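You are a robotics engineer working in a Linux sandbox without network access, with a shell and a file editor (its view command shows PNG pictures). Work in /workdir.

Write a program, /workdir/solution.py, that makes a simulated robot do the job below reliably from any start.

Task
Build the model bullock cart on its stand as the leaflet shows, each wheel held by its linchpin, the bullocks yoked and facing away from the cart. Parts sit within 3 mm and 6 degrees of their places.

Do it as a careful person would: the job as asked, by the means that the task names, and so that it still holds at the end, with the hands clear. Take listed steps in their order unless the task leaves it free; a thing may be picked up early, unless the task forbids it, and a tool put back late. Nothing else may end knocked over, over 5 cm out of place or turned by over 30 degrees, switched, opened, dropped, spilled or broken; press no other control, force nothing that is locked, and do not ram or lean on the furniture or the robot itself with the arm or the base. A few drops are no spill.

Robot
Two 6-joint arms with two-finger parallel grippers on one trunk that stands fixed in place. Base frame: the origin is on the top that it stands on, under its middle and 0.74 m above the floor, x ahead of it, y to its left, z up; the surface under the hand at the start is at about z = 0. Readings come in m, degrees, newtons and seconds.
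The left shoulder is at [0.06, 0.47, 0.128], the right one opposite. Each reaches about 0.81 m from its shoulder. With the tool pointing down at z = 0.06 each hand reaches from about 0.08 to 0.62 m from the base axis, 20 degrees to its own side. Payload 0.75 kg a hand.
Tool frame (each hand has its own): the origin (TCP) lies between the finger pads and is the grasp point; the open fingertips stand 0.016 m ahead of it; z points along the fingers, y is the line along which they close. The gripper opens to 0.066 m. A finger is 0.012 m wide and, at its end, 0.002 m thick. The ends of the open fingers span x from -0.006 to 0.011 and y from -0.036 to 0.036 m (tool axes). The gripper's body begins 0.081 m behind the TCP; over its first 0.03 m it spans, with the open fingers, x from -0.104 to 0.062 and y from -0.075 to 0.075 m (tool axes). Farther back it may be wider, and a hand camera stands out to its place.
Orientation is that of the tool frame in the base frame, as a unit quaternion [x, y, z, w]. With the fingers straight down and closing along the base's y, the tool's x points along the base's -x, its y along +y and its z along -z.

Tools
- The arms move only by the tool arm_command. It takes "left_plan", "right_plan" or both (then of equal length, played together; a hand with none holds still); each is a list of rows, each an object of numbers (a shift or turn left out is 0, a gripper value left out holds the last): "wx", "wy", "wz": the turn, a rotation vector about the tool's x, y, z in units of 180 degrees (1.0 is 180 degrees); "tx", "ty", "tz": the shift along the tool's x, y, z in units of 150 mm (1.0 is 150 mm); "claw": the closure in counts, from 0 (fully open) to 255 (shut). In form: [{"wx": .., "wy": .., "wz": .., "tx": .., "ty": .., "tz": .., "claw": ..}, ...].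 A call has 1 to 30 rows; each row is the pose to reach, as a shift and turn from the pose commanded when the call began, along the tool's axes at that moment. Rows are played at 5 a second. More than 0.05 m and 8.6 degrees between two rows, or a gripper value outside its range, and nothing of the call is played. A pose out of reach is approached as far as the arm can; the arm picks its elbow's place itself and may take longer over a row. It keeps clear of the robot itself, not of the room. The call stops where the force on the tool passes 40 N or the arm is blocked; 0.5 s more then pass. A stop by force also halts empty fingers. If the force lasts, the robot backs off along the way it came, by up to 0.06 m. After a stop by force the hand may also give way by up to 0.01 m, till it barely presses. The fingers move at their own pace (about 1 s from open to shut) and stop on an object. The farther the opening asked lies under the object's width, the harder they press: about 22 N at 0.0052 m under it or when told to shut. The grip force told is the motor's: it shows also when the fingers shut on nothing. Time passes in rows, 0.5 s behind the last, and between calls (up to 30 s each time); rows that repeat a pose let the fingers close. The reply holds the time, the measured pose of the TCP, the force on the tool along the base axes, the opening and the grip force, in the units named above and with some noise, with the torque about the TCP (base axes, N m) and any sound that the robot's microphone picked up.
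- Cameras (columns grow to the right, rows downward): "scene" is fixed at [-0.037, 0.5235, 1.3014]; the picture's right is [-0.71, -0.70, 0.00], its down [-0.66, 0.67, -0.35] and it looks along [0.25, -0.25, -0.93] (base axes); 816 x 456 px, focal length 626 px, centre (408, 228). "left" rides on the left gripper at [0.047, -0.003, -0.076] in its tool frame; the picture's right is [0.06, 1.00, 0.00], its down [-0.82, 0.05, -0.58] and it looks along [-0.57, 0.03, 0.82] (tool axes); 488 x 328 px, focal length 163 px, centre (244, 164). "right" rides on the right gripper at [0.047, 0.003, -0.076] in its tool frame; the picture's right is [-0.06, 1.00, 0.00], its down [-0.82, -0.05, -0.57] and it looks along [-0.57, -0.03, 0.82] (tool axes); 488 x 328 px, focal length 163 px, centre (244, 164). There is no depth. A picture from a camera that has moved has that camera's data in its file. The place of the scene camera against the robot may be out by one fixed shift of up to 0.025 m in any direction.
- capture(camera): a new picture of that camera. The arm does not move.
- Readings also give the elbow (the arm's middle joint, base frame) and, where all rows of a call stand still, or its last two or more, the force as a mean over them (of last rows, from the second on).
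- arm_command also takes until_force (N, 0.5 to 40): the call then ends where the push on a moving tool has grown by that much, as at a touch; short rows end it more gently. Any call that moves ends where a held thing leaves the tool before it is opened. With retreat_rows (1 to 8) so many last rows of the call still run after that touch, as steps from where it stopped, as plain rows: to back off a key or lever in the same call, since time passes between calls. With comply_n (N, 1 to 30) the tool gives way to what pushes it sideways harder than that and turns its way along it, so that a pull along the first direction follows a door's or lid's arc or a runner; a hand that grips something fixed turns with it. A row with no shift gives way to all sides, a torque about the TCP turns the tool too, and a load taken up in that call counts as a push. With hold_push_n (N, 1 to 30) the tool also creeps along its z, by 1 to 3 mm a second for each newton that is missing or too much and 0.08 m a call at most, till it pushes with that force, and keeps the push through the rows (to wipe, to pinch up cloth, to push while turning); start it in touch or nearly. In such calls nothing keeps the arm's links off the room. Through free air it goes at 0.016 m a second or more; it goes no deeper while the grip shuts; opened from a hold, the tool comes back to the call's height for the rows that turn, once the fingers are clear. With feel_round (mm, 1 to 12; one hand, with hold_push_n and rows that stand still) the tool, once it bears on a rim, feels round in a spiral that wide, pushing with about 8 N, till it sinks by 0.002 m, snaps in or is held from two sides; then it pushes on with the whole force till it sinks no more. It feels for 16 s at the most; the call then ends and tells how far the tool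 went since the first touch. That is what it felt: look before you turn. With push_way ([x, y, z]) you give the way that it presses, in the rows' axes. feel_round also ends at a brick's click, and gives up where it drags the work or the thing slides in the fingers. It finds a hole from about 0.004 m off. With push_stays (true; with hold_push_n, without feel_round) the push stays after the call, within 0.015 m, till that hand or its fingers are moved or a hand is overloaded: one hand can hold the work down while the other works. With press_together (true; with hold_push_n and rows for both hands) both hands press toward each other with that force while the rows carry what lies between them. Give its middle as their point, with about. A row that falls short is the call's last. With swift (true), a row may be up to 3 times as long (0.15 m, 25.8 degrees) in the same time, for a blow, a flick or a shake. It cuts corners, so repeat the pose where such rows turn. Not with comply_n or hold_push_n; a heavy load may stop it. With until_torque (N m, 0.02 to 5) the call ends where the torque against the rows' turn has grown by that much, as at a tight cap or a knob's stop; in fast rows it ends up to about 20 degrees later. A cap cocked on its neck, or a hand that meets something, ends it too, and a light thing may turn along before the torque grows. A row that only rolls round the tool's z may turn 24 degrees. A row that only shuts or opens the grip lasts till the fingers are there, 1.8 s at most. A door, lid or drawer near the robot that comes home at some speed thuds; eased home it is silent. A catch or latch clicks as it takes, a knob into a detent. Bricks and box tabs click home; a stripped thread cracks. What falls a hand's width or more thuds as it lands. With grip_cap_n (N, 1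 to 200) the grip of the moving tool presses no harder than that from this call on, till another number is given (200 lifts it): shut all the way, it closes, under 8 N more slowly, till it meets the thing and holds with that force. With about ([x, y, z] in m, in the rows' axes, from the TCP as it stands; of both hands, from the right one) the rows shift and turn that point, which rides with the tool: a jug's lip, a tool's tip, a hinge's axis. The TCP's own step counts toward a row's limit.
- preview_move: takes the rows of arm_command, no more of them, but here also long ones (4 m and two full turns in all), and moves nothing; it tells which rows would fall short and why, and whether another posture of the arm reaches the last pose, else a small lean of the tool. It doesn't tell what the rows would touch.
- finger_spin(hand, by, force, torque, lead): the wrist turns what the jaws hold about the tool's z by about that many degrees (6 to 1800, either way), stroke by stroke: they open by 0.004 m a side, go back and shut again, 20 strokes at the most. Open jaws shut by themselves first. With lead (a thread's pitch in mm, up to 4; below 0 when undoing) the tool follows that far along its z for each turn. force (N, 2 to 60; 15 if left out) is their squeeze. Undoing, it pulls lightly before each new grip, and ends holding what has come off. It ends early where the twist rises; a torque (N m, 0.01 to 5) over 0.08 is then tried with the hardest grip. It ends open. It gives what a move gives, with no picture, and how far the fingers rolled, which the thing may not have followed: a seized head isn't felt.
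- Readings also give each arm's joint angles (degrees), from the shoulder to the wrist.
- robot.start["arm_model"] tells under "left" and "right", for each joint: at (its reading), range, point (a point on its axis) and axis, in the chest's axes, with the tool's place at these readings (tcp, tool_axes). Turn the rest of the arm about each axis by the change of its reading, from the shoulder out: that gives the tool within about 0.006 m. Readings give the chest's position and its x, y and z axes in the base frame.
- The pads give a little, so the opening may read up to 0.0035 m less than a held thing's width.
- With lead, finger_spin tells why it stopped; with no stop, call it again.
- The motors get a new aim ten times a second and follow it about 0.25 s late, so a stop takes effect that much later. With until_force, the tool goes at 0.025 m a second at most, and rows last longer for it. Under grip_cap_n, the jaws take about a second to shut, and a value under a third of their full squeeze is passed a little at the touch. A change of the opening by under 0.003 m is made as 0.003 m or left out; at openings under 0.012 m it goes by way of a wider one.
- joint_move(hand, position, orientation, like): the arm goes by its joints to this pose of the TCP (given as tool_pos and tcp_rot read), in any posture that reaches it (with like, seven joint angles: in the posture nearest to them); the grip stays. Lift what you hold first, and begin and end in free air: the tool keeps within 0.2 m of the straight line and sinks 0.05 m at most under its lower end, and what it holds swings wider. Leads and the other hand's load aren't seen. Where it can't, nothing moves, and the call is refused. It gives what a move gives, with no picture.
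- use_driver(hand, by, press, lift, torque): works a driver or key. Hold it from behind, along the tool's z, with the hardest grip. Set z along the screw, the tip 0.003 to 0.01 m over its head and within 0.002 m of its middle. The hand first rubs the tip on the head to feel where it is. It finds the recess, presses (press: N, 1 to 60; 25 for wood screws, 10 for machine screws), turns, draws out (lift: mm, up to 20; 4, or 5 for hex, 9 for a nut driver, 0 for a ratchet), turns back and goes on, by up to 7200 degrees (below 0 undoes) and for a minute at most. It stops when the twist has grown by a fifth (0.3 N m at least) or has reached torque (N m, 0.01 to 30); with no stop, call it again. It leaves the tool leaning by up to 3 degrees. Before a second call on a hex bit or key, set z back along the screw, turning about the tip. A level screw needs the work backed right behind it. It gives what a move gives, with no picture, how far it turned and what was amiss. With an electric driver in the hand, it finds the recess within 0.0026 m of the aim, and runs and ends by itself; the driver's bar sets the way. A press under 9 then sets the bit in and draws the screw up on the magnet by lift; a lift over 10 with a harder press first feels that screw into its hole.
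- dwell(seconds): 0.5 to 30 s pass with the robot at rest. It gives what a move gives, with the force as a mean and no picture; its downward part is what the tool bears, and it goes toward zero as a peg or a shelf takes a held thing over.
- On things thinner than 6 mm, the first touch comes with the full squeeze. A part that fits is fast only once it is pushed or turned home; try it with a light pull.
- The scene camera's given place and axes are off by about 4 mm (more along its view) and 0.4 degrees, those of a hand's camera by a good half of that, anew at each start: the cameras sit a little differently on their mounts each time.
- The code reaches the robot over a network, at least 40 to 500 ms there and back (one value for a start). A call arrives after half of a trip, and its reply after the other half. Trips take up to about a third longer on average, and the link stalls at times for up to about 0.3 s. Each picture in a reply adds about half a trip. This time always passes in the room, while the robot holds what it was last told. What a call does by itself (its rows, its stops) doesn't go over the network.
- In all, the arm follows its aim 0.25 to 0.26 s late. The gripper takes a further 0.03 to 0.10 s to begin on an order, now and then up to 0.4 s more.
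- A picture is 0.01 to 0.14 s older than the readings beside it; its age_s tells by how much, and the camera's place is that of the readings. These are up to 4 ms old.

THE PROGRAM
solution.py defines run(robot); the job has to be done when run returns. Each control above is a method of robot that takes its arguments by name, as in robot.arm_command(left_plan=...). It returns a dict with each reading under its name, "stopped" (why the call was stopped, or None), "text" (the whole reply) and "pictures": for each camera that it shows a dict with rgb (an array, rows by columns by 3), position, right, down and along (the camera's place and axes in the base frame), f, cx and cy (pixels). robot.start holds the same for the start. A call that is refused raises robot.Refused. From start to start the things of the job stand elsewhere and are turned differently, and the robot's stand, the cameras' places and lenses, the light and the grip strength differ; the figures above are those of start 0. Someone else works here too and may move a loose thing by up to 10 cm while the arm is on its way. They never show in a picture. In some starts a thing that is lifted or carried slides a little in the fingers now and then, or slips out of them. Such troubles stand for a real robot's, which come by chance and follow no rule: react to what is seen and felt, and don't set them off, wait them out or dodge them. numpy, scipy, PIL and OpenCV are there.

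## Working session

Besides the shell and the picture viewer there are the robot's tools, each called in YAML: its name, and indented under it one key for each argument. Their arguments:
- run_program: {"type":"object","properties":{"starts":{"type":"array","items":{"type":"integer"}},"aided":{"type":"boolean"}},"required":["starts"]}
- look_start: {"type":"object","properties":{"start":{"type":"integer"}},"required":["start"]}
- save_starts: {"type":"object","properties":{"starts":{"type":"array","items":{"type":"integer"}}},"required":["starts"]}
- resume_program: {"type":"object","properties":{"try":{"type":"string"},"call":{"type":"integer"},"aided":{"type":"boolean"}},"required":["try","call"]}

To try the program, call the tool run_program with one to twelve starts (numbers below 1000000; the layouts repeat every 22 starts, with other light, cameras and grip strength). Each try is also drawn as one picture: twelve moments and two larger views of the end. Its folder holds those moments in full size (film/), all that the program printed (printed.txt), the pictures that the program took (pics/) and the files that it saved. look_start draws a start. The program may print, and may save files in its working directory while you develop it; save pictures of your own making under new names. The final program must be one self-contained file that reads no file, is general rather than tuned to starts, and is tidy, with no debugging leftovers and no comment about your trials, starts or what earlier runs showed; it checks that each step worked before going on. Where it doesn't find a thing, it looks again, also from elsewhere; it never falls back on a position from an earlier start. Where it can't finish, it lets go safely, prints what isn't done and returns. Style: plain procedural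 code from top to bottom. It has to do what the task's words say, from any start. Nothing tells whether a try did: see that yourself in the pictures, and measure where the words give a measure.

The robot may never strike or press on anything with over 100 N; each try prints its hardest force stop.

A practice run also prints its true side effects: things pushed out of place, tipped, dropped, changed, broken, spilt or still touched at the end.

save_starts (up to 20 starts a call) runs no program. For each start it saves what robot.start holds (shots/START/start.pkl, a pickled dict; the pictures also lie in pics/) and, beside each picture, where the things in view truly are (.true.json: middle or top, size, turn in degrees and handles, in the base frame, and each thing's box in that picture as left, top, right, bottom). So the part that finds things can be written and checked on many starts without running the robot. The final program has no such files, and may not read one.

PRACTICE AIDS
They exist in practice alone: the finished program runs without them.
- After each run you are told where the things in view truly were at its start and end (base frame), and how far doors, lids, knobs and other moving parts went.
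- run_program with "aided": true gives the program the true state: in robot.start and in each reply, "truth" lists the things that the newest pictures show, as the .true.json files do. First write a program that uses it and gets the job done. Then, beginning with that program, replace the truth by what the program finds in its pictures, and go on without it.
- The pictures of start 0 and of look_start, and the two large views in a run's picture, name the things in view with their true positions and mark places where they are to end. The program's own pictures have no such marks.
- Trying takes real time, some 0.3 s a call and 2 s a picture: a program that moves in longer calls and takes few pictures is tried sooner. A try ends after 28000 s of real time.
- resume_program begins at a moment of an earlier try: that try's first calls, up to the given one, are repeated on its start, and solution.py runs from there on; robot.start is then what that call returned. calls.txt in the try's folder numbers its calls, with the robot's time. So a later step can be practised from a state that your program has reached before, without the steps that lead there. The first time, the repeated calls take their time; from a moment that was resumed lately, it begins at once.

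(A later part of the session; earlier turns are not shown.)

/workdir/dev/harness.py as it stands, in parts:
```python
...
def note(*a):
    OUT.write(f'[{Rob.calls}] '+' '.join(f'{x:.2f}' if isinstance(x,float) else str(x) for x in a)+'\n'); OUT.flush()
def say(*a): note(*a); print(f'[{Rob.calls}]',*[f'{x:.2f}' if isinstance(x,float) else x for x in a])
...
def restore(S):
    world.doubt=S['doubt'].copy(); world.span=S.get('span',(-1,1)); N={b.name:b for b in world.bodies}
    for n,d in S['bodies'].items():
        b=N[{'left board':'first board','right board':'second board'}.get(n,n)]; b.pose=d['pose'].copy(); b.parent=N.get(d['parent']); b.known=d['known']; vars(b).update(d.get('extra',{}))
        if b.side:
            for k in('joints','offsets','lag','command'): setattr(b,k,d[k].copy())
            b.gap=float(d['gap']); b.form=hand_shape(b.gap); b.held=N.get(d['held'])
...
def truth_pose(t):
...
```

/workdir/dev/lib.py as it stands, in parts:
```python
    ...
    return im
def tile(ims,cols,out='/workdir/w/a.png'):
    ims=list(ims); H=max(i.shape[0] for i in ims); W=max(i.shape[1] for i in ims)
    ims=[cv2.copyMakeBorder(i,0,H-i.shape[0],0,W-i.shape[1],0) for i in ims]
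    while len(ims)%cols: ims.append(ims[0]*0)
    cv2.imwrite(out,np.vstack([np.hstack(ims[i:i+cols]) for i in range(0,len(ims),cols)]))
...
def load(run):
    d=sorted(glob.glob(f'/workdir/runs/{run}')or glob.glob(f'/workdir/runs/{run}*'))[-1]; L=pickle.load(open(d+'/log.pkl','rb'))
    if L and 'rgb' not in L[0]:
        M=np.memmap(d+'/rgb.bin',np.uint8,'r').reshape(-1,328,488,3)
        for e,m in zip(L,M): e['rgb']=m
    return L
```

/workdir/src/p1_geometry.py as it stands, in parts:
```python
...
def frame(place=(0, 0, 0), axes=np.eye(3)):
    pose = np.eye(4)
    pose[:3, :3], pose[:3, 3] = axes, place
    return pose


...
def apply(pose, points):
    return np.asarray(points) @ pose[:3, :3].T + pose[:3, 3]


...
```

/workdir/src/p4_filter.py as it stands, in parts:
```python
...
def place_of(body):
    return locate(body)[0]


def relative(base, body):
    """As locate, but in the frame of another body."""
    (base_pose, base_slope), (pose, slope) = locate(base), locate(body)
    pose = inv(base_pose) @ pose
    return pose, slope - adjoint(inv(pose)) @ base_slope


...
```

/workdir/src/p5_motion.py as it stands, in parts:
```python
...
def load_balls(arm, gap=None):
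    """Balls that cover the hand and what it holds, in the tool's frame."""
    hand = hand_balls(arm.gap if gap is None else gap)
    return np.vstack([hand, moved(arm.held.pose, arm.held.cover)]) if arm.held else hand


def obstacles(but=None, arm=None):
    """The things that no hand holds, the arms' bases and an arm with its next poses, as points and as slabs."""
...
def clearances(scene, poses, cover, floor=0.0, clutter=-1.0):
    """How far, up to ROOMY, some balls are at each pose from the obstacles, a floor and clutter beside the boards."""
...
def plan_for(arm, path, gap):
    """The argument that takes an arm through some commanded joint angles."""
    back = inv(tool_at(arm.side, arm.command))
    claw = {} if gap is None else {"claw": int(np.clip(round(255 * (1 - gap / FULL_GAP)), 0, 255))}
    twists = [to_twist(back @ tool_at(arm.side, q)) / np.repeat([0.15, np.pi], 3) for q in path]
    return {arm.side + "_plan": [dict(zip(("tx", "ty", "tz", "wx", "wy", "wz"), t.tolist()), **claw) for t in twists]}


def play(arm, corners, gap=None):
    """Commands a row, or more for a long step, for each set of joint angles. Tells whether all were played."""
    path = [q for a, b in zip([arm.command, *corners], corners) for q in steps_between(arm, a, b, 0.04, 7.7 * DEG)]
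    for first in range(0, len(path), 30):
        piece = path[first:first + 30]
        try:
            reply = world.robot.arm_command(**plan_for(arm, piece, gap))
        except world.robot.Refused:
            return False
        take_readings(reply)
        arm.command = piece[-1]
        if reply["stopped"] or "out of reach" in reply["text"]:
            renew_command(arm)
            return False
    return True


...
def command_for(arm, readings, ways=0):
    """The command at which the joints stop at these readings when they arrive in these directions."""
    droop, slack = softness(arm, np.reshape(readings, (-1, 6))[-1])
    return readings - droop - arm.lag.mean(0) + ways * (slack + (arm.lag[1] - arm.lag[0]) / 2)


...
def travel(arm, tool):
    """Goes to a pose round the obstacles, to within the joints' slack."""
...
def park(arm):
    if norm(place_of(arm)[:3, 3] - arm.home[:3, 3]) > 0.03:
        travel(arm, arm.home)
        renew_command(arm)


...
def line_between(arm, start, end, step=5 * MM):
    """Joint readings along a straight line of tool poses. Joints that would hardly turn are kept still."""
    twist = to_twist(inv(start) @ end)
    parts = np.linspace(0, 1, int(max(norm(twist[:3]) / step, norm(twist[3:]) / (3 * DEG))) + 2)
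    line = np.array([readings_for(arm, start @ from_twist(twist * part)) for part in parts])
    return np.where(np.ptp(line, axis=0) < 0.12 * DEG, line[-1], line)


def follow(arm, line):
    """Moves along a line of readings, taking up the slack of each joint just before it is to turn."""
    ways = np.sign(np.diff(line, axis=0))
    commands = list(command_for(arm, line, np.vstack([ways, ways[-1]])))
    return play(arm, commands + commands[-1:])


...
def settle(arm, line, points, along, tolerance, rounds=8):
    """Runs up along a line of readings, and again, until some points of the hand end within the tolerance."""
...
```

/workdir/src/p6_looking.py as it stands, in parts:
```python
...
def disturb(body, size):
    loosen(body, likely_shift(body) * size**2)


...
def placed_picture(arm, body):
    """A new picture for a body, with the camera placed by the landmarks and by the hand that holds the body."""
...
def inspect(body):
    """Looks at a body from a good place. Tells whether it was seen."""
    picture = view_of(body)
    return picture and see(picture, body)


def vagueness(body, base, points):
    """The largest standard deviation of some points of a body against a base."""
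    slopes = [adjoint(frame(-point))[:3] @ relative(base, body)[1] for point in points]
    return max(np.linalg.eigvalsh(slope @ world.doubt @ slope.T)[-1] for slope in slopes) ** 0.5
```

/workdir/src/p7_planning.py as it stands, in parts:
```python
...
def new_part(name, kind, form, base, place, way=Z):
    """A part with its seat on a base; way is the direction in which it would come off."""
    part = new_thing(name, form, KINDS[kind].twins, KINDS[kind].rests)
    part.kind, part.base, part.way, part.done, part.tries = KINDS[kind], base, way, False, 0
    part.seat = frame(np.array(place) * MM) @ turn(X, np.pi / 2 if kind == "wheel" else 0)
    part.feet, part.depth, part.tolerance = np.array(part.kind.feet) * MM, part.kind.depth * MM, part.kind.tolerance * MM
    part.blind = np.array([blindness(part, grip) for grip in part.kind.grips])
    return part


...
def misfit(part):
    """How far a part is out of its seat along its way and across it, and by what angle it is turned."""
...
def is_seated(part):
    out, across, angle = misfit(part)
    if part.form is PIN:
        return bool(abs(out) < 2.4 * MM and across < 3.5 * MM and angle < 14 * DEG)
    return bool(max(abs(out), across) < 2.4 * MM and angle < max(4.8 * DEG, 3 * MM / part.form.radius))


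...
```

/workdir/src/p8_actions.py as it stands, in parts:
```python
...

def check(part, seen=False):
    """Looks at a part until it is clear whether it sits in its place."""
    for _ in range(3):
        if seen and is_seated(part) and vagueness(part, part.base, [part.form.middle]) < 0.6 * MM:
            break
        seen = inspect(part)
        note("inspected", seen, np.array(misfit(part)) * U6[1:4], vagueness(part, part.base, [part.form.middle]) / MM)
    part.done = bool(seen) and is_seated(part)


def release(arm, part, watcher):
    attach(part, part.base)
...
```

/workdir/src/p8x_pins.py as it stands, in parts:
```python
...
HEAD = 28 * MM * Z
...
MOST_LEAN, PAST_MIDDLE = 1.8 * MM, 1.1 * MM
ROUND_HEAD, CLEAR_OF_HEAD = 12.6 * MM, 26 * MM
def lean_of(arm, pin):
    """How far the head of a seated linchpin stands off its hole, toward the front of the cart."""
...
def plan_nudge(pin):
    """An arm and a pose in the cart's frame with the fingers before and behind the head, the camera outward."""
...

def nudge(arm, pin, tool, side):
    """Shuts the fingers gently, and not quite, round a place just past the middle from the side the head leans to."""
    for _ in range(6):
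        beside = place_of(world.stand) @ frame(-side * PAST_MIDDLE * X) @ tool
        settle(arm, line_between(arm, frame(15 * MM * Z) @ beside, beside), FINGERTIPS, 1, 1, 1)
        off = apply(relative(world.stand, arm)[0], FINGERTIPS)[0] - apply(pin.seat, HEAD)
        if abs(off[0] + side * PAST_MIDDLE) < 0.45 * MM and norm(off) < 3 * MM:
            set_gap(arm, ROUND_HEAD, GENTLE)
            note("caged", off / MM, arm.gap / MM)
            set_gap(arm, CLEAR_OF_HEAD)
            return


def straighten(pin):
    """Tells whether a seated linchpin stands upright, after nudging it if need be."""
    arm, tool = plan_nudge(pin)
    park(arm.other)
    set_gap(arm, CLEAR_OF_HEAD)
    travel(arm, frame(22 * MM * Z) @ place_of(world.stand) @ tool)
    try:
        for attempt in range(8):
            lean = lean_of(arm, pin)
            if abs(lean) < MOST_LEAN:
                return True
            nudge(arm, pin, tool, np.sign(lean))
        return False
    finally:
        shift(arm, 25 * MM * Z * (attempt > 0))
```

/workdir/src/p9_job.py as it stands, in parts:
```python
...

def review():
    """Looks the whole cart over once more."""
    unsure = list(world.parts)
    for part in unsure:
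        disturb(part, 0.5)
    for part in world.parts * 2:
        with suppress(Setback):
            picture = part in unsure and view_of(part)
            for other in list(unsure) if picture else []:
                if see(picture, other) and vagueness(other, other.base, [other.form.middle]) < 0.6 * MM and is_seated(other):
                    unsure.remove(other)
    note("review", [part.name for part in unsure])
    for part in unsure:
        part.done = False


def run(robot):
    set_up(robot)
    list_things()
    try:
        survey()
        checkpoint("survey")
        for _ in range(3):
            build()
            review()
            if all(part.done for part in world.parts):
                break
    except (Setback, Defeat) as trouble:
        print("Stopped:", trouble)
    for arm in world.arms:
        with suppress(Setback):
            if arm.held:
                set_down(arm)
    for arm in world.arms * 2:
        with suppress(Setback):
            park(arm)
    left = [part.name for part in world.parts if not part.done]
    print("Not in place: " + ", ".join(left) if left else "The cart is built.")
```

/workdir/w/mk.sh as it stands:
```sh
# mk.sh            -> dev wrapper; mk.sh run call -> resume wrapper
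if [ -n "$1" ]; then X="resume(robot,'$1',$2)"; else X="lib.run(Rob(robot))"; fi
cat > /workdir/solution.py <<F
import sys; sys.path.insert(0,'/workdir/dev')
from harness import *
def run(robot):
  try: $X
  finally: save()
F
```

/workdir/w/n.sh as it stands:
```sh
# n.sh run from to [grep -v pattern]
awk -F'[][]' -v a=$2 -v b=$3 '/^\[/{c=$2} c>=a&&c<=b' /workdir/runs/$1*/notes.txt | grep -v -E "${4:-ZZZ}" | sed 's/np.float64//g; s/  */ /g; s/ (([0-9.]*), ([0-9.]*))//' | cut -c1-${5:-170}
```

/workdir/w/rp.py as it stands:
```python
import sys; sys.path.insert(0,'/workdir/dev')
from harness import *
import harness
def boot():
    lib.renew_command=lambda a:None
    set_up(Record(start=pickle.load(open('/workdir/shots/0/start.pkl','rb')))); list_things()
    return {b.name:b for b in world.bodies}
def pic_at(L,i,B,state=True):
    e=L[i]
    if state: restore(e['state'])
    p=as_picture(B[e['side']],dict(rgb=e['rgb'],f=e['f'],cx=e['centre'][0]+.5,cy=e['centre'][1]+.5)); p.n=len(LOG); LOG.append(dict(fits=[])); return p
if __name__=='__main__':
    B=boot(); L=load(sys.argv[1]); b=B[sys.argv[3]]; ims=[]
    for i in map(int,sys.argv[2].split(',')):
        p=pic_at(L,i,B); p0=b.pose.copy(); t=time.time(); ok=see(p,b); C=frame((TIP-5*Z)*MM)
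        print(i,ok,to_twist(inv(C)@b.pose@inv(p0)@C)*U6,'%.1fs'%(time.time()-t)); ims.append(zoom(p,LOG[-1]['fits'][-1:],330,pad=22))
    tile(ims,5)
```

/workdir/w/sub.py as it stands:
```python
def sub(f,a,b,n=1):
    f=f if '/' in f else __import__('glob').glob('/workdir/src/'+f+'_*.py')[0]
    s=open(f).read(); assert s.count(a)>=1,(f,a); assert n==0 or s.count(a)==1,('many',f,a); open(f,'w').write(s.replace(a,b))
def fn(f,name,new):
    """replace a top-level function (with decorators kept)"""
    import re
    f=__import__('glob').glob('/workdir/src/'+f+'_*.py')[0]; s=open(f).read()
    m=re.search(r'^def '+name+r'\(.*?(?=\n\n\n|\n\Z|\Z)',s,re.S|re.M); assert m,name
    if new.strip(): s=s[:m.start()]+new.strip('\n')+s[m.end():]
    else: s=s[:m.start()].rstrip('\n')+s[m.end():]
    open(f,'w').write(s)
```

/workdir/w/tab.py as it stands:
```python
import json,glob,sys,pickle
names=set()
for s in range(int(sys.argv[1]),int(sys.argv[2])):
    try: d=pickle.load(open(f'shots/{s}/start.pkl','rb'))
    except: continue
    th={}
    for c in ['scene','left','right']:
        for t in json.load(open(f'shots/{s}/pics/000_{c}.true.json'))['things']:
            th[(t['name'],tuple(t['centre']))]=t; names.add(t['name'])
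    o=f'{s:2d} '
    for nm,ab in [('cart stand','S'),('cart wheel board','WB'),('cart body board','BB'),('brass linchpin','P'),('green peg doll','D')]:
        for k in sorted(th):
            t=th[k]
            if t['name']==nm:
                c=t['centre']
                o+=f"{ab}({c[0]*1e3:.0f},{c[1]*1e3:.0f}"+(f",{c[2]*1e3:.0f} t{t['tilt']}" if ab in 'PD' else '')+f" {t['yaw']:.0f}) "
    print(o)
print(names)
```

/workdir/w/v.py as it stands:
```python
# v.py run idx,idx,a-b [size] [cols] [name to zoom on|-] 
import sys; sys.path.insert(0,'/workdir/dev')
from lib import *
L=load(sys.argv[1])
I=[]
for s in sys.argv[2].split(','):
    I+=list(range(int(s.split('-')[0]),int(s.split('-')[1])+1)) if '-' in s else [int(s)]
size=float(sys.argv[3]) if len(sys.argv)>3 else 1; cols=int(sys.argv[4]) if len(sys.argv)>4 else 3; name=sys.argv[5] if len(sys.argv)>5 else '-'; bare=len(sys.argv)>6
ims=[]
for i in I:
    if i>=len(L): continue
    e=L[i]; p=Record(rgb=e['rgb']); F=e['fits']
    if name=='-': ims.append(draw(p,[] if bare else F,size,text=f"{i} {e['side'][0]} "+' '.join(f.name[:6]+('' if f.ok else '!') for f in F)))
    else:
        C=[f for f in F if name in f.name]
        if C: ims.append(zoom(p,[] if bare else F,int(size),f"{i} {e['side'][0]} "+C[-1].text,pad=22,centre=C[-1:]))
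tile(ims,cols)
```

```bash
cd /workdir; cat > w/e5.py <<'E'
import sys; sys.path.insert(0,'/workdir/w')
from sub import *
sub('p5','def play(arm, corners, gap=None):','def play(arm, corners, gap=None, **options):')
sub('p5','arm_command(**plan_for(arm, piece, gap))','arm_command(**plan_for(arm, piece, gap), **options)')
fn('p5','set_gap','''
def set_gap(arm, gap, rows=4, **options):
    """Works the fingers, with the arm no longer pushing in any direction."""
    play(arm, [command_for(arm, arm.joints)] * rows, gap, **options)
''')
fn('p8x','nudge','''
def nudge(arm, pin, tool, side):
    """Shuts the fingers slowly, and not quite, round a place just past the middle from the side the head leans to."""
    for _ in range(6):
        beside = place_of(world.stand) @ frame(-side * PAST_MIDDLE * X) @ tool
        settle(arm, line_between(arm, frame(15 * MM * Z) @ beside, beside), FINGERTIPS, 1, 0.5 * MM, 1)
        placed_picture(arm, pin)
        off = apply(relative(world.stand, arm)[0], FINGERTIPS)[0] - apply(pin.seat, HEAD)
        if abs(off[0] + side * PAST_MIDDLE) < 0.45 * MM and norm(off) < 3 * MM:
            set_gap(arm, ROUND_HEAD, 10, grip_cap_n=2)
            note("caged", off / MM, arm.gap / MM)
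            set_gap(arm, CLEAR_OF_HEAD, grip_cap_n=200)
            return
''')
fn('p8x','straighten','''
def straighten(pin):
    """Tells whether a seated linchpin stands upright, after nudging it if need be."""
    for _ in range(3):
        with suppress(Setback):
            arm, tool = plan_nudge(pin)
            above = frame(22 * MM * Z) @ place_of(world.stand) @ tool
            park(arm.other)
            set_gap(arm, CLEAR_OF_HEAD)
            travel(arm, above)
            try:
                for _ in range(6):
                    lean = lean_of(arm, pin)
                    if abs(lean) < MOST_LEAN:
                        return True
                    nudge(arm, pin, tool, np.sign(lean))
            finally:
                follow(arm, line_between(arm, place_of(arm), above))
        say("pin leans")
        pin.tries += 1
    return False
''')
fn('p8','check','''
def check(part, seen=False):
    """Looks at a part until it is clear whether it sits in its place."""
    for _ in range(4):
        if seen and is_seated(part) and vagueness(part, part.base, [part.form.middle]) < 0.6 * MM:
            break
        seen = inspect(part) or seen
        note("inspected", seen, np.array(misfit(part)) * U6[1:4], vagueness(part, part.base, [part.form.middle]) / MM)
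    part.done = bool(seen) and part.misses < 2 and is_seated(part)
    part.askew = part.done and part.form is PIN and not straighten(part)
''')
sub('p7','''    part.kind, part.base, part.way, part.done, part.tries = KINDS[kind], base, way, False, 0
''','''    part.kind, part.base, part.way = KINDS[kind], base, way
    part.done, part.askew, part.tries = False, False, 0
''')
fn('p9','review','''
def review():
    """Looks the whole cart over once more."""
    for part in world.parts:
        disturb(part, 0.5)
        with suppress(Setback):
            check(part)
    note("review", [part.name for part in world.parts if not part.done])
''')
sub('p9','for part in world.parts if not part.done]\n    print','for part in world.parts if part.askew or not part.done]\n    print')
E
python3 w/e5.py; sh w/mk.sh; python3 -c "import solution"
python3 w/tab.py 0 22 2>/dev/null | cut -c1-200 | head -30
```

```text
 0 S(328,199 -86) WB(345,450 -90) BB(347,-40 -91) P(191,578,6 t90 168) P(265,470,23 t0 -90) 
 1 S(306,190 -95) WB(345,450 -90) BB(329,-57 -94) P(194,403,6 t90 -180) P(215,528,23 t1 -164) D(219,594,21 t0 -124) 
 2 S(316,207 -85) BB(340,-72 -89) P(195,461,6 t90 5) P(209,560,20 t90 -42) D(233,616,21 t0 3) 
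 3 S(325,208 -83) WB(345,450 -90) BB(304,-68 -89) D(398,641,21 t0 108) 
 4 S(344,190 -95) BB(338,-63 -88) P(191,495,6 t90 173) P(292,599,6 t90 34) D(194,544,21 t0 98) 
 5 S(335,168 -88) WB(345,400 -90) BB(287,-108 -79) P(174,415,6 t90 142) P(247,537,6 t90 -101) D(390,543,21 t0 131) 
 6 S(322,146 -90) BB(324,-115 -88) P(195,435,6 t90 -10) P(215,569,6 t90 -89) D(266,593,21 t0 29) 
 7 S(315,193 -89) WB(345,450 -90) BB(336,-62 -86) P(190,601,6 t90 -143) P(265,470,23 t0 -90) D(295,631,21 t0 -43) 
 8 S(313,203 -95) WB(339,447 -89) BB(326,-52 -84) P(258,465,23 t0 -89) P(310,524,20 t2 -15) D(382,611,21 t0 -102) 
 9 S(313,190 -94) BB(306,-61 -93) P(185,470,6 t90 -142) D(265,400,25 t0 -90) 
10 S(305,194 84) WB(345,450 -90) BB(352,-67 -90) P(173,568,6 t90 2) P(192,439,6 t90 0) D(265,400,25 t0 -90) 
11 S(327,206 -84) BB(342,-74 -87) P(191,428,6 t90 -141) P(194,584,6 t90 -178) D(265,400,25 t0 -90) 
12 S(324,93 -84) BB(297,-162 -89) P(144,342,6 t90 -82) P(187,400,6 t90 -125) D(272,542,21 t0 153) 
13 S(306,157 -94) WB(345,400 -90) BB(346,-102 -90) P(186,348,6 t90 -1) P(194,487,6 t90 -171) D(299,586,21 t0 -120) 
14 S(327,197 -91) WB(334,445 -89) BB(332,-43 -88) P(217,465,20 t0 97) P(236,608,6 t90 -137) D(254,395,25 t0 -89) 
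15 S(355,108 -92) BB(307,-165 -90) P(184,348,6 t90 -37) P(271,428,23 t0 -90) D(369,519,21 t0 110) 
16 S(316,101 -94) WB(345,350 -90) BB(343,-160 -94) P(176,335,6 t90 -57) P(265,430,23 t0 -90) D(265,300,25 t0 -90) 
17 S(333,206 -90) WB(309,444 -94) BB(332,-35 -93) P(206,532,20 t0 -178) P(245,397,20 t90 134) D(363,650,21 t0 -80) 
18 S(342,200 -80) WB(345,450 -90) BB(326,-70 -93) P(204,505,20 t90 90) P(219,604,6 t90 -91) D(265,400,25 t0 -90) 
19 S(335,202 -85) BB(319,-65 -82) P(186,409,6 t90 177) P(235,595,6 t90 81) D(194,527,21 t0 45) 
20 S(319,184 -90) BB(310,-76 -90) P(183,457,6 t90 -155) P(191,606,6 t90 -143) D(265,400,25 t0 -90) 
21 S(306,183 -90) BB(309,-74 -92) P(193,476,6 t90 -12) P(221,520,20 t0 51) D(251,627,21 t0 -111) 
{'yellow lead', 'green cloth', 'cart leaflet', 'cart wheel', 'cart bed', 'green peg doll', 'white toy bullock', 'cart side rail', 'cart yoke', 'yellow plug', 'cart stand', 'black toy bullock', 'cart w
```

run_program:
  starts: [1,2,10,12]
  aided: true

```text
start 1: the program ran to its end; ended at 1054 s after 516 calls; force stops 0; side effects: none; picture: runs/027_start1/film.png
truly, at the start (base frame, m): cart stand middle [0.306, 0.19, 0.04], turned -95.0 degrees; cart wheel middle [0.405, 0.525, 0.044], turned 0.0 degrees; brass linchpin middle [0.215, 0.528, 0.023], turned -164.0 degrees; cart side rail middle [0.396, -0.107, 0.026], turned -94.0 degrees; cart wheel middle [0.405, 0.45, 0.044], turned 0.0 degrees; brass linchpin middle [0.194, 0.403, 0.006], turned -180.0 degrees; cart side rail middle [0.392, -0.162, 0.026], turned -94.0 degrees; white toy bullock middle [0.394, 0.37, 0.047], turned -90.0 degrees; black toy bullock middle [0.399, -0.047, 0.047], turned -94.0 degrees; cart bed middle [0.339, 0.022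, 0.035], turned -94.0 degrees; cart yoke middle [0.246, -0.102, 0.027], turned -94.0 degrees; green peg doll middle [0.219, 0.594, 0.021], turned -124.0 degrees; cart body board middle [0.329, -0.057, 0.011], turned -94.0 degrees; green cloth middle [0.388, -0.278, 0.024], its own corners [[0.388, -0.267, 0.001], [0.304, -0.326, 0.002], [0.439, -0.246, 0.033], [0.515, -0.295, 0.001]], 17% lying open; cart leaflet middle [0.603, 0.222, 0.133], turned -92.0 degrees; cart wheel board middle [0.345, 0.45, 0.007], turned -90.0 degrees
truly, at the end (base frame, m): cart stand middle [0.288, 0.164, 0.04], turned -105.0 degrees; cart wheel middle [0.362, 0.189, 0.057], turned -15.0 degrees; brass linchpin middle [0.391, 0.494, 0.02], turned 162.0 degrees; cart side rail middle [0.388, -0.124, 0.026], turned -96.0 degrees; cart wheel middle [0.339, 0.103, 0.057], turned -15.0 degrees; brass linchpin middle [0.337, 0.089, 0.068], turned -4.0 degrees; cart side rail middle [0.383, -0.179, 0.026], turned -96.0 degrees; white toy bullock middle [0.449, 0.262, 0.047], turned -125.0 degrees; black toy bullock middle [0.394, -0.063, 0.047], turned -96.0 degrees; cart bed middle [0.329, 0.01, 0.035], turned -101.0 degrees; cart yoke middle [0.239, -0.112, 0.027], turned -96.0 degrees; green peg doll middle [0.219, 0.594, 0.021], turned -124.0 degrees; yellow plug middle [0.259, -0.434, 0.02], turned -90.0 degrees; yellow plug middle [0.259, -0.392, 0.02], turned -90.0 degrees; green plug middle [0.259, -0.476, 0.02], turned -90.0 degrees; green plug middle [0.259, -0.518, 0.02], turned -90.0 degrees
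[137] the left arm was stopped near its goal
[148] the left arm was stopped near its goal
[226] miss left linchpin 11.35
[308] no way to seat the right linchpin
[308] no way to seat the right linchpin
[308] no way to seat the right linchpin
[313] looking for right linchpin
[331] looking for second board
[344] the right linchpin has slipped out of the fingers
[344] looking for right linchpin
[383] the right linchpin has slipped out of the fingers
[383] looking for right linchpin
[405] the fingers missed the right linchpin
[434] the fingers missed the right linchpin
[447] something is in the way of the left hand
[452] the right linchpin is not where it was
[456] looking for right linchpin
[472] no way to take the right linchpin
[474] no way to take the right linchpin
[476] no way to take the right linchpin
[478] no way to take the right linchpin
[491] something is in the way of the right hand
[507] something is in the way of the left hand
[514] the right linchpin is not where it was
Stopped: the right linchpin is not where it was
Not in place: right linchpin, white bullock, black bullock, bed, left rail, right rail, doll, yoke

start 2: the program ran to its end; ended at 391 s after 216 calls; force stops 26, the hardest at 60 N; side effects: none; picture: runs/027_start2/film.png
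truly, at the start (base frame, m): cart stand middle [0.316, 0.207, 0.04], turned -85.0 degrees; cart wheel middle [0.405, 0.525, 0.044], turned 0.0 degrees; brass linchpin middle [0.209, 0.56, 0.02], turned -42.0 degrees; cart side rail middle [0.411, -0.116, 0.026], turned -89.0 degrees; cart wheel middle [0.405, 0.45, 0.044], turned 0.0 degrees; brass linchpin middle [0.195, 0.461, 0.006], turned 5.0 degrees; cart side rail middle [0.412, -0.171, 0.026], turned -89.0 degrees; white toy bullock middle [0.394, 0.37, 0.047], turned -90.0 degrees; black toy bullock middle [0.41, -0.056, 0.047], turned -89.0 degrees; cart bed middle [0.344, 0.008, 0.035], turned -89.0 degrees; cart yoke middle [0.261, -0.123, 0.027], turned -89.0 degrees; green peg doll middle [0.233, 0.616, 0.021], turned 3.0 degrees; cart body board middle [0.34, -0.072, 0.011], turned -89.0 degrees; green cloth middle [0.388, -0.278, 0.024], its own corners [[0.388, -0.267, 0.001], [0.304, -0.326, 0.002], [0.439, -0.246, 0.033], [0.515, -0.295, 0.001]], 17% lying open; cart leaflet middle [0.605, 0.2, 0.133], turned -90.0 degrees; yellow plug middle [0.259, -0.392, 0.02], turned -90.0 degrees
truly, at the end (base frame, m): cart stand middle [0.228, 0.172, 0.04], turned -85.0 degrees; cart wheel middle [0.297, 0.134, 0.057], turned -175.0 degrees; brass linchpin middle [0.384, 0.083, 0.006], turned -71.0 degrees; cart side rail middle [0.411, -0.116, 0.026], turned -89.0 degrees; cart wheel middle [0.289, 0.222, 0.057], turned -175.0 degrees; brass linchpin middle [0.195, 0.461, 0.006], turned 5.0 degrees; cart side rail middle [0.412, -0.171, 0.026], turned -89.0 degrees; white toy bullock middle [0.394, 0.37, 0.047], turned -90.0 degrees; black toy bullock middle [0.41, -0.056, 0.047], turned -89.0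 degrees; cart bed middle [0.344, 0.008, 0.035], turned -89.0 degrees; cart yoke middle [0.261, -0.123, 0.027], turned -89.0 degrees; green peg doll middle [0.233, 0.616, 0.021], turned 3.0 degrees; cart wheel board middle [0.345, 0.45, 0.007], turned -90.0 degrees; cart body board middle [0.34, -0.072, 0.011], turned -89.0 degrees; cart leaflet middle [0.605, 0.2, 0.133], turned -90.0 degrees
[166] the left arm was stopped on its way
[168] the left arm was stopped on its way
[170] the left arm was stopped on its way
[174] the left arm was stopped on its way
[176] the left arm was stopped on its way
[178] the left arm was stopped on its way
[182] the left arm was stopped on its way
[184] the left arm was stopped on its way
[186] the left arm was stopped on its way
[190] the left arm was stopped on its way
[192] the left arm was stopped on its way
[194] the left arm was stopped on its way
[198] the left arm was stopped on its way
[200] the left arm was stopped on its way
[202] the left arm was stopped on its way
[206] the left arm was stopped on its way
Stopped: the left arm was stopped on its way
Not in place: left linchpin, right linchpin, white bullock, black bullock, bed, left rail, right rail, doll, yoke

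start 10: the program ran to its end; ended at 1939 s after 1018 calls; force stops 0; side effects: none; picture: runs/027_start10/film.png
truly, at the start (base frame, m): cart stand middle [0.305, 0.194, 0.04], turned 84.0 degrees; cart wheel middle [0.405, 0.525, 0.044], turned 0.0 degrees; brass linchpin middle [0.173, 0.568, 0.006], turned 2.0 degrees; cart side rail middle [0.423, -0.112, 0.026], turned -90.0 degrees; cart wheel middle [0.405, 0.45, 0.044], turned 0.0 degrees; brass linchpin middle [0.192, 0.439, 0.006], turned 0.0 degrees; cart side rail middle [0.423, -0.167, 0.026], turned -90.0 degrees; white toy bullock middle [0.394, 0.37, 0.047], turned -90.0 degrees; black toy bullock middle [0.422, -0.052, 0.047], turned -90.0 degrees; cart bed middle [0.357, 0.013, 0.035], turned -90.0 degrees; cart yoke middle [0.273, -0.118, 0.027], turned -90.0 degrees; green peg doll middle [0.265, 0.4, 0.025], turned -90.0 degrees; cart body board middle [0.352, -0.067, 0.011], turned -90.0 degrees; green cloth middle [0.388, -0.278, 0.024], its own corners [[0.388, -0.267, 0.001], [0.304, -0.326, 0.002], [0.439, -0.246, 0.033], [0.515, -0.295, 0.001]], 17% lying open; cart leaflet middle [0.613, 0.182, 0.133], turned -90.0 degrees; cart wheel board middle [0.345, 0.45, 0.007], turned -90.0 degrees
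truly, at the end (base frame, m): cart stand middle [0.305, 0.194, 0.04], turned 84.0 degrees; cart wheel middle [0.245, 0.246, 0.057], turned 174.0 degrees; cart side rail middle [0.233, 0.224, 0.094], turned -96.0 degrees; cart wheel middle [0.236, 0.157, 0.057], turned 174.0 degrees; brass linchpin middle [0.234, 0.141, 0.068], turned 96.0 degrees; cart side rail middle [0.228, 0.18, 0.094], turned -96.0 degrees; white toy bullock middle [0.383, 0.154, 0.051], turned 84.0 degrees; black toy bullock middle [0.39, 0.217, 0.051], turned 84.0 degrees; cart bed middle [0.296, 0.195, 0.081], turned 84.0 degrees; cart yoke middle [0.402, 0.184, 0.085], turned -96.0 degrees; green peg doll middle [0.292, 0.196, 0.093], turned -81.0 degrees; yellow plug middle [0.259, -0.434, 0.02], turned -90.0 degrees; yellow plug middle [0.259, -0.392, 0.02], turned -90.0 degrees; green plug middle [0.259, -0.476, 0.02], turned -90.0 degrees; green plug middle [0.259, -0.518, 0.02], turned -90.0 degrees; cart wheel board middle [0.345, 0.45, 0.007], turned -90.0 degrees
[223] the left arm was stopped near its goal
[254] the fingers missed the right linchpin
[440] the black bullock has slipped out of the fingers
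[440] looking for black bullock
[968] pin leans
The cart is built.

start 12: the program ran to its end; ended at 2719 s after 1196 calls; force stops 0; side effects: none; picture: runs/027_start12/film.png
truly, at the start (base frame, m): cart stand middle [0.324, 0.093, 0.04], turned -84.0 degrees; cart wheel middle [0.405, 0.425, 0.044], turned 0.0 degrees; brass linchpin middle [0.187, 0.4, 0.006], turned -125.0 degrees; cart side rail middle [0.369, -0.205, 0.026], turned -89.0 degrees; cart wheel middle [0.405, 0.35, 0.044], turned 0.0 degrees; brass linchpin middle [0.144, 0.342, 0.006], turned -82.0 degrees; cart side rail middle [0.37, -0.26, 0.026], turned -89.0 degrees; white toy bullock middle [0.394, 0.27, 0.047], turned -90.0 degrees; black toy bullock middle [0.366, -0.145, 0.047], turned -89.0 degrees; cart bed middle [0.3, -0.081, 0.035], turned -89.0 degrees; cart yoke middle [0.219, -0.214, 0.027], turned -89.0 degrees; green peg doll middle [0.272, 0.542, 0.021], turned 153.0 degrees; green cloth middle [0.388, -0.378, 0.024], its own corners [[0.388, -0.367, 0.001], [0.304, -0.426, 0.002], [0.44, -0.346, 0.033], [0.515, -0.395, 0.001]], 17% lying open; cart body board middle [0.297, -0.162, 0.011], turned -89.0 degrees; cart leaflet middle [0.61, 0.075, 0.133], turned -91.0 degrees; yellow lead middle [0.381, -0.513, 0.016]
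truly, at the end (base frame, m): cart stand middle [0.324, 0.093, 0.04], turned -84.0 degrees; cart wheel middle [0.394, 0.057, 0.057], turned 6.0 degrees; brass linchpin middle [0.396, 0.042, 0.068], turned 33.0 degrees; cart side rail middle [0.401, 0.08, 0.094], turned -84.0 degrees; cart wheel middle [0.384, 0.145, 0.057], turned -174.0 degrees; cart side rail middle [0.397, 0.124, 0.094], turned -84.0 degrees; white toy bullock middle [0.238, 0.116, 0.051], turned -83.0 degrees; black toy bullock middle [0.245, 0.053, 0.051], turned -84.0 degrees; cart bed middle [0.334, 0.095, 0.081], turned -84.0 degrees; cart yoke middle [0.228, 0.085, 0.085], turned -84.0 degrees; green peg doll middle [0.338, 0.096, 0.093], turned -51.0 degrees; yellow plug middle [0.259, -0.492, 0.02], turned -90.0 degrees; yellow plug middle [0.259, -0.534, 0.02], turned -90.0 degrees; green cloth middle [0.388, -0.378, 0.024], its own corners [[0.388, -0.367, 0.001], [0.304, -0.426, 0.002], [0.44, -0.346, 0.033], [0.515, -0.395, 0.001]], 17% lying open; cart wheel board middle [0.345, 0.35, 0.007], turned -90.0 degrees; yellow lead middle [0.381, -0.513, 0.016]
[154] something is in the way of the left hand
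[278] the left arm was stopped near its goal
[535] miss black bullock 6.88
[629] no clear way for the left arm
The cart is built.
```

```bash
cd /workdir; tail -qn1 runs/027*/notes.txt; cat > w/fin.py <<'E'
# fin.py runs: last true misfit of every part, in the stand's frame
import sys; sys.path.insert(0,'/workdir/w')
from rp import *
SEATS={'cart wheel':[(-65,44.5,57.5),(-65,-44.5,57.5)],'brass linchpin':[(-65,60,68.5),(-65,-60,68.5)],'white toy bullock':[(82,-32,51)],'black toy bullock':[(82,32,51)],'cart bed':[(-9.5,0,81)],'cart side rail':[(-75,22,93.5),(-75,-22,93.5)],'green peg doll':[(-14,0,93)],'cart yoke':[(97.6,0,85)]}
for pat in sys.argv[1:]:
  for d in sorted(glob.glob(f'/workdir/runs/{pat}*')):
    if not os.path.exists(d+'/log.pkl'): continue
    L=pickle.load(open(d+'/log.pkl','rb')); last={}; S=None
    for e in L:
        T=e['truth'] or []; S=([t for t in T if t['name']=='cart stand'] or [S])[0]
        for t in T:
            if t['name'] in SEATS and S:
                c=apply(inv(truth_pose(S)),t['centre'])/MM
                for k,s in enumerate(SEATS[t['name']]):
                    if norm(c-s)<12:
                        yaw=(t['yaw']-S['yaw']+45)%90-45 if t['name'] not in('brass linchpin','green peg doll') else 0
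                        last[t['name'],k]=(norm(c-s),t['tilt']%90 if t['tilt']<45 else abs(90-t['tilt']),abs(yaw),e['call'])
    out=[]
    for n,ss in SEATS.items():
        for k in range(len(ss)):
            v=last.get((n,k)); out.append(n.split()[-1][:4]+(' --' if v is None else ' %.1f/%d/%d%s'%(*v[:3],'!' if v[0]>2.9 or max(v[1:3])>5 else '')))
    print(d.split('/')[-1],' '.join(out))
E
python3 w/fin.py 027; sh w/n.sh 027_start2 120 180 "pic|views|settle"
```

```text
[516] END real 942 cpu 368 rss 594 MB
[1018] END real 1361 cpu 442 rss 718 MB
[1196] END real 1560 cpu 412 rss 587 MB
[216] END real 618 cpu 266 rss 523 MB
027_start1 whee 1.3/0/0 whee 1.3/0/0 linc 1.8/8/0! linc -- bull -- bull -- bed -- rail -- rail -- doll -- yoke --
027_start10 whee 1.1/0/0 whee 0.7/0/0 linc 0.8/2/0 linc 0.5/3/0 bull 0.4/0/0 bull 0.3/0/0 bed 0.4/0/0 rail 0.6/0/0 rail 0.5/0/0 doll 1.1/0/0 yoke 0.2/0/0
027_start12 whee 1.7/0/0 whee 1.1/0/0 linc 2.2/5/0 linc 0.8/3/0 bull 1.1/0/1 bull 0.9/0/0 bed 1.1/0/0 rail 1.2/0/0 rail 1.5/0/0 doll 1.5/0/0 yoke 2.4/0/0
027_start2 whee 0.9/0/0 whee 0.5/0/0 linc -- linc -- bull -- bull -- bed -- rail -- rail -- doll -- yoke --
[120] aim 4.08 doubt 0.32 0.36 [51.47 4.02 0.61]
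[122] aim 0.56 doubt 0.32 0.35 [42.95 0.3 0.11]
[124] entered [22.99 0.52 0.25] hand [-0.11 22.87 0.62 -0.24 0. 0.06]
[126] entered [0.07 0.83 0.4 ] hand [-0.36 -0.11 0.72 -0.32 -0.07 0.23]
[130] released True [-0.02 0.93 0.26] 0.72
[132] inspected True [0.09 0.98 0.09] 0.38
[132] CHECKPOINT 132 right wheel done real 556
[135] plan left linchpin left 25 rank 0 115 1.56 8.23 2 [ 0. 0. -1.]
[143] at grip [-0.53 -0.39 -0.09 0.05 0.06 0.36]
[144] gap 35.70 37.00
[146] lifted [-0.22 0.25 -0.26 0.81 0.84 0.47] 35.70
[146] CHECKPOINT 146 left linchpin real 576
[146] held inf 6.66 5 18
[159] at grip [-0.5 0.41 0.47 0.01 0.02 -0.3 ]
[160] gap 12.10 11.50
[164] passed [-0.16 -0.88 0.75 -0.19 -0.05 0.53] 11.70
[164] CHECKPOINT 164 left linchpin real 594
[164] seat right 4.02 [-0.05 0.5 -0.87]
[165] !! arm_command stopped in row 3 (left hand): the force on the tool passed its limit at 43 N (the readings are from after the stop) (hand on the other arm); the comm
[166] the left arm was stopped on its way
[166] CHECKPOINT 166 left linchpin real 595
[166] seat right 4.48 [-0.05 0.5 -0.87]
[167] !! arm_command stopped in row 4 (left hand): the force on the tool passed its limit at 52 N (the readings are from after the stop) (hand on the other arm); the comm
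[168] the left arm was stopped on its way
[168] CHECKPOINT 168 left linchpin real 596
[168] held 4.75 9.57 21 0
[168] seat right 4.75 [-0.05 0.5 -0.87]
[169] !! arm_command stopped in row 4 (left hand): the force on the tool passed its limit at 57 N (the readings are from after the stop) (hand on the other arm); the comm
[170] the left arm was stopped on its way
[171] !! arm_command stopped in row 3 (left hand): the force on the tool passed its limit at 57 N (the readings are from after the stop) (hand on the other arm); the comm
[172] CHECKPOINT 172 left linchpin real 598
[172] seat right 4.10 [-0.05 0.5 -0.87]
[173] !! arm_command stopped in row 3 (left hand): the force on the tool passed its limit at 46 N (the readings are from after the stop) (hand on the other arm); the comm
[174] the left arm was stopped on its way
[174] CHECKPOINT 174 left linchpin real 599
[174] seat right 4.10 [-0.05 0.5 -0.87]
[175] !! arm_command stopped in row 3 (left hand): the force on the tool passed its limit at 46 N (the readings are from after the stop) (hand on the other arm); the comm
[176] the left arm was stopped on its way
[176] CHECKPOINT 176 left linchpin real 600
[176] held 4.56 9.77 20 11
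[176] seat right 4.56 [-0.05 0.5 -0.87]
[177] !! arm_command stopped in row 3 (left hand): the force on the tool passed its limit at 57 N (the readings are from after the stop) (hand on the other arm); the comm
[178] the left arm was stopped on its way
[179] !! arm_command stopped in row 3 (left hand): the force on the tool passed its limit at 60 N (the readings are from after the stop) (hand on the other arm); the comm
[180] CHECKPOINT 180 left linchpin real 602
[180] held 5.74 9.74 21 13
[180] seat right 5.74 [-0.18 0.47 -0.87]
```

```bash
cd /workdir; grep -m2 '!!' runs/027_start2/notes.txt | cut -c1-600; sed -n 146,168p runs/027_start2/calls.txt | tr '\n' ';'; python3 - <<'E'
import sys; sys.path.insert(0,'/workdir/w')
from rp import *
B=boot()
for c in (164,166,168):
    restore(pickle.load(open(f'runs/027_start2/cp{c}.pkl','rb')))
    for a in world.arms: print(c,a.side,a.joints/DEG,place_of(a)[:3,3]/MM,'x',place_of(a)[:3,0],'z',place_of(a)[:3,2],a.offsets/DEG)
    l,r=world.arms; sc=obstacles(arm=r); cl=clearances(sc,place_of(l),load_balls(l)); k=cl.argmin(); print('clear',cl.min()/MM,load_balls(l)[k]/MM)
E
python3 -c "
import cv2,glob,numpy as np
F=sorted(glob.glob('/workdir/runs/027_start2/film/*')); print(F)
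"
```

```text
[165] !! arm_command stopped in row 3 (left hand): the force on the tool passed its limit at 43 N (the readings are from after the stop) (hand on the other arm); the commanded pose is now the measured one t: 329.7 left joints allow a turn about the tool's z of: [200.0, -140.0] stops so far: 1, the hardest at 43 N stopped in row 3 (left hand): the force on the tool passed its limit at 43 N (the readings are from after the stop) (hand on the other arm); the commanded pose is now the measured one
[167] !! arm_command stopped in row 4 (left hand): the force on the tool passed its limit at 52 N (the readings are from after the stop) (hand on the other arm); the commanded pose is now the measured one t: 332.1 left joints allow a turn about the tool's z of: [200.0, -140.0] stops so far: 2, the hardest at 52 N stopped in row 4 (left hand): the force on the tool passed its limit at 52 N (the readings are from after the stop) (hand on the other arm); the commanded pose is now the measured one
146 290.3 s capture;147 296.9 s arm_command;148 297.1 s capture;149 301.8 s arm_command;150 302.0 s capture;151 303.9 s arm_command;152 308.4 s arm_command;153 308.5 s capture;154 311.2 s arm_command;155 311.4 s capture;156 314.6 s arm_command;157 317.9 s arm_command;158 321.2 s arm_command;159 321.4 s capture;160 323.1 s arm_command;161 324.6 s arm_command;162 327.1 s arm_command;163 327.3 s capture;164 327.9 s capture;165 329.7 s arm_command;166 330.6 s joint_move;167 332.1 s arm_command;168 333.0 s joint_move;164 left [-36.78   7.69   2.32 -48.88  59.7  -32.  ] [365.98  81.75 234.69] x [-0.97 -0.1   0.21] z [-0.06 -0.76 -0.64] [ 0.2   0.16  0.08 -0.05 -0.63  2.26]
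164 right [ 42.07  27.59 -16.16  80.99  59.02 -83.05] [368.03  54.79 242.63] x [-0.13 -0.33 -0.93] z [-0.23  0.93 -0.3 ] [ 1.7   1.23 -1.14 -4.46 -0.44  2.3 ]
clear 0.4339602206821915 [  4.38 -22.07  13.46   0.  ]
166 left [-37.39   2.18   6.33 -43.88  63.21 -28.5 ] [336.42 105.6  239.51] x [-0.99 -0.01  0.13] z [-0.09 -0.71 -0.7 ] [ 0.2   0.16  0.08 -0.05 -0.63  2.26]
166 right [ 45.87  27.45 -16.22  81.47  58.23 -82.49] [334.95  75.13 245.68] x [-0.13 -0.34 -0.93] z [-0.28  0.91 -0.29] [ 1.7   1.23 -1.14 -4.46 -0.44  2.3 ]
clear 0.5148205941459798 [  9.33 -24.84  13.46   0.  ]
168 left [-38.83  -3.42  10.88 -38.76  66.82 -26.77] [301.78 129.99 238.8 ] x [-0.99  0.09  0.09] z [-0.12 -0.64 -0.76] [ 0.2   0.16  0.08 -0.05 -0.63  2.26]
168 right [ 50.11  27.78 -16.2   82.38  57.29 -82.18] [297.22  96.3  244.5 ] x [-0.12 -0.34 -0.93] z [-0.34  0.9  -0.28] [ 1.7   1.23 -1.14 -4.46 -0.44  2.3 ]
clear 0.4814841081537583 [  9.33 -25.92  13.46   0.  ]
['/workdir/runs/027_start2/film/00_0s.png', '/workdir/runs/027_start2/film/01_19s.png', '/workdir/runs/027_start2/film/02_38s.png', '/workdir/runs/027_start2/film/03_55s.png', '/workdir/runs/027_start2/film/04_113s.png', '/workdir/runs/027_start2/film/05_140s.png', '/workdir/runs/027_start2/film/06_181s.png', '/workdir/runs/027_start2/film/07_215s.png', '/workdir/runs/027_start2/film/08_254s.png', '/workdir/runs/027_start2/film/09_302s.png', '/workdir/runs/027_start2/film/10_353s.png', '/workdir/runs/027_start2/film/11_391s.png']
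```

View /workdir/runs/027_start2/film.png

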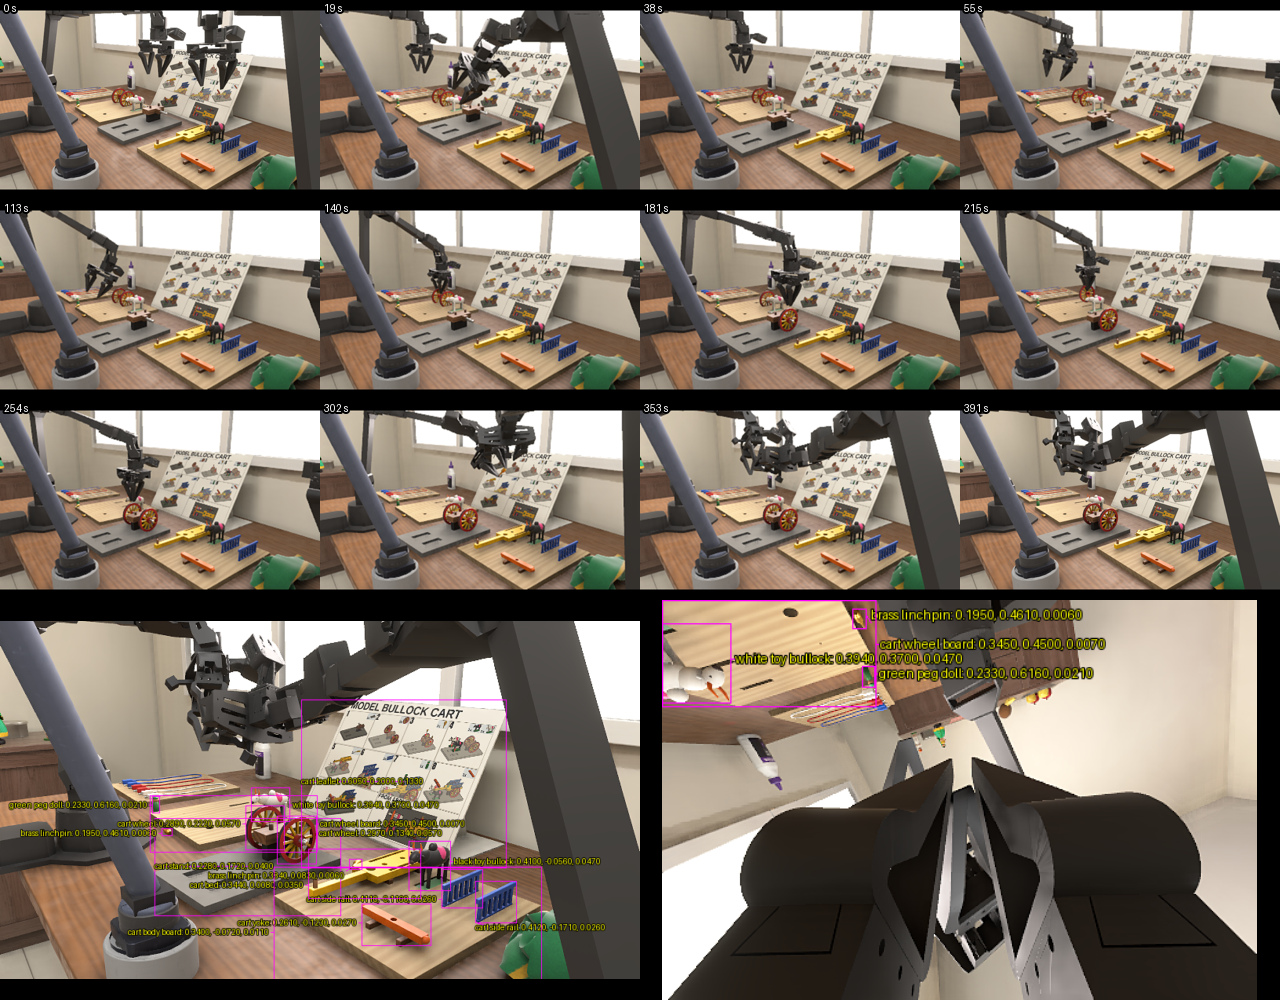

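```bash
cd /workdir; python3 - <<'E'
import sys; sys.path.insert(0,'/workdir/w')
from rp import *
B=boot(); L=load('027_start2'); pin=B['left linchpin']
for i,e in enumerate(L):
    if 148<=e['call']<=166:
        restore(e['state']); l,r=world.arms; P=inv(place_of(pin))
        print(i,e['call'],e['side'][0],'L in pin',apply(P@place_of(l),TIP*MM)/MM,(P@place_of(l))[:3,2],round(l.gap/MM,1),'R',apply(P@place_of(r),TIP*MM)/MM,(P@place_of(r))[:3,2],round(r.gap/MM,1),place_of(l)[:3,3]/MM,place_of(r)[:3,3]/MM)
E
python3 w/v.py 027_start2 59-64 1 3 - bare
```

```text
60 148 l L in pin [-0.01 -2.69 18.44] [-0.01 -1.    0.01] 35.7 R [-170.32 -387.83  266.7 ] [ 0.19 -0.64 -0.74] 66.0 [378.65  70.62 225.92] [ 271.78 -418.09  199.15]
61 150 r L in pin [ 0.14 -2.38 18.44] [-0.01 -1.    0.02] 35.7 R [-23.13  14.05  54.62] [ 0.66  0.09 -0.75] 66.0 [379.48  70.09 226.72] [355.98  35.77 271.97]
62 153 r L in pin [ 0.35 -2.81 18.47] [-0.01 -1.    0.01] 35.7 R [-4.15 -8.19 59.56] [ 0.    0.51 -0.86] 21.7 [380.75  69.51 227.14] [386.37  13.02 254.15]
63 155 r L in pin [ 0.3  -2.73 18.5 ] [-0.01 -1.    0.02] 35.7 R [-0.72 -7.53 40.97] [ 0.    0.5  -0.87] 21.7 [380.91  69.32 227.01] [385.48  25.52 240.  ]
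64 159 r L in pin [ 0.34 -2.75 18.51] [-0.02 -1.    0.02] 35.7 R [-0.65  3.52 23.57] [ 0.    0.5  -0.87] 21.7 [381.48  69.   226.65] [381.77  44.56 233.93]
65 163 l L in pin [ 0.61 -1.43 15.05] [-0.07 -1.   -0.  ] 43.9 R [ 0.77  3.34 23.41] [-0.    0.5  -0.87] 11.7 [366.14  81.91 234.64] [368.09  54.61 242.63]
66 164 r L in pin [ 0.46 -1.45 15.12] [-0.07 -1.   -0.  ] 43.9 R [ 0.8   3.49 23.25] [-0.    0.5  -0.87] 11.7 [366.    81.75 234.68] [368.06  54.75 242.59]
```

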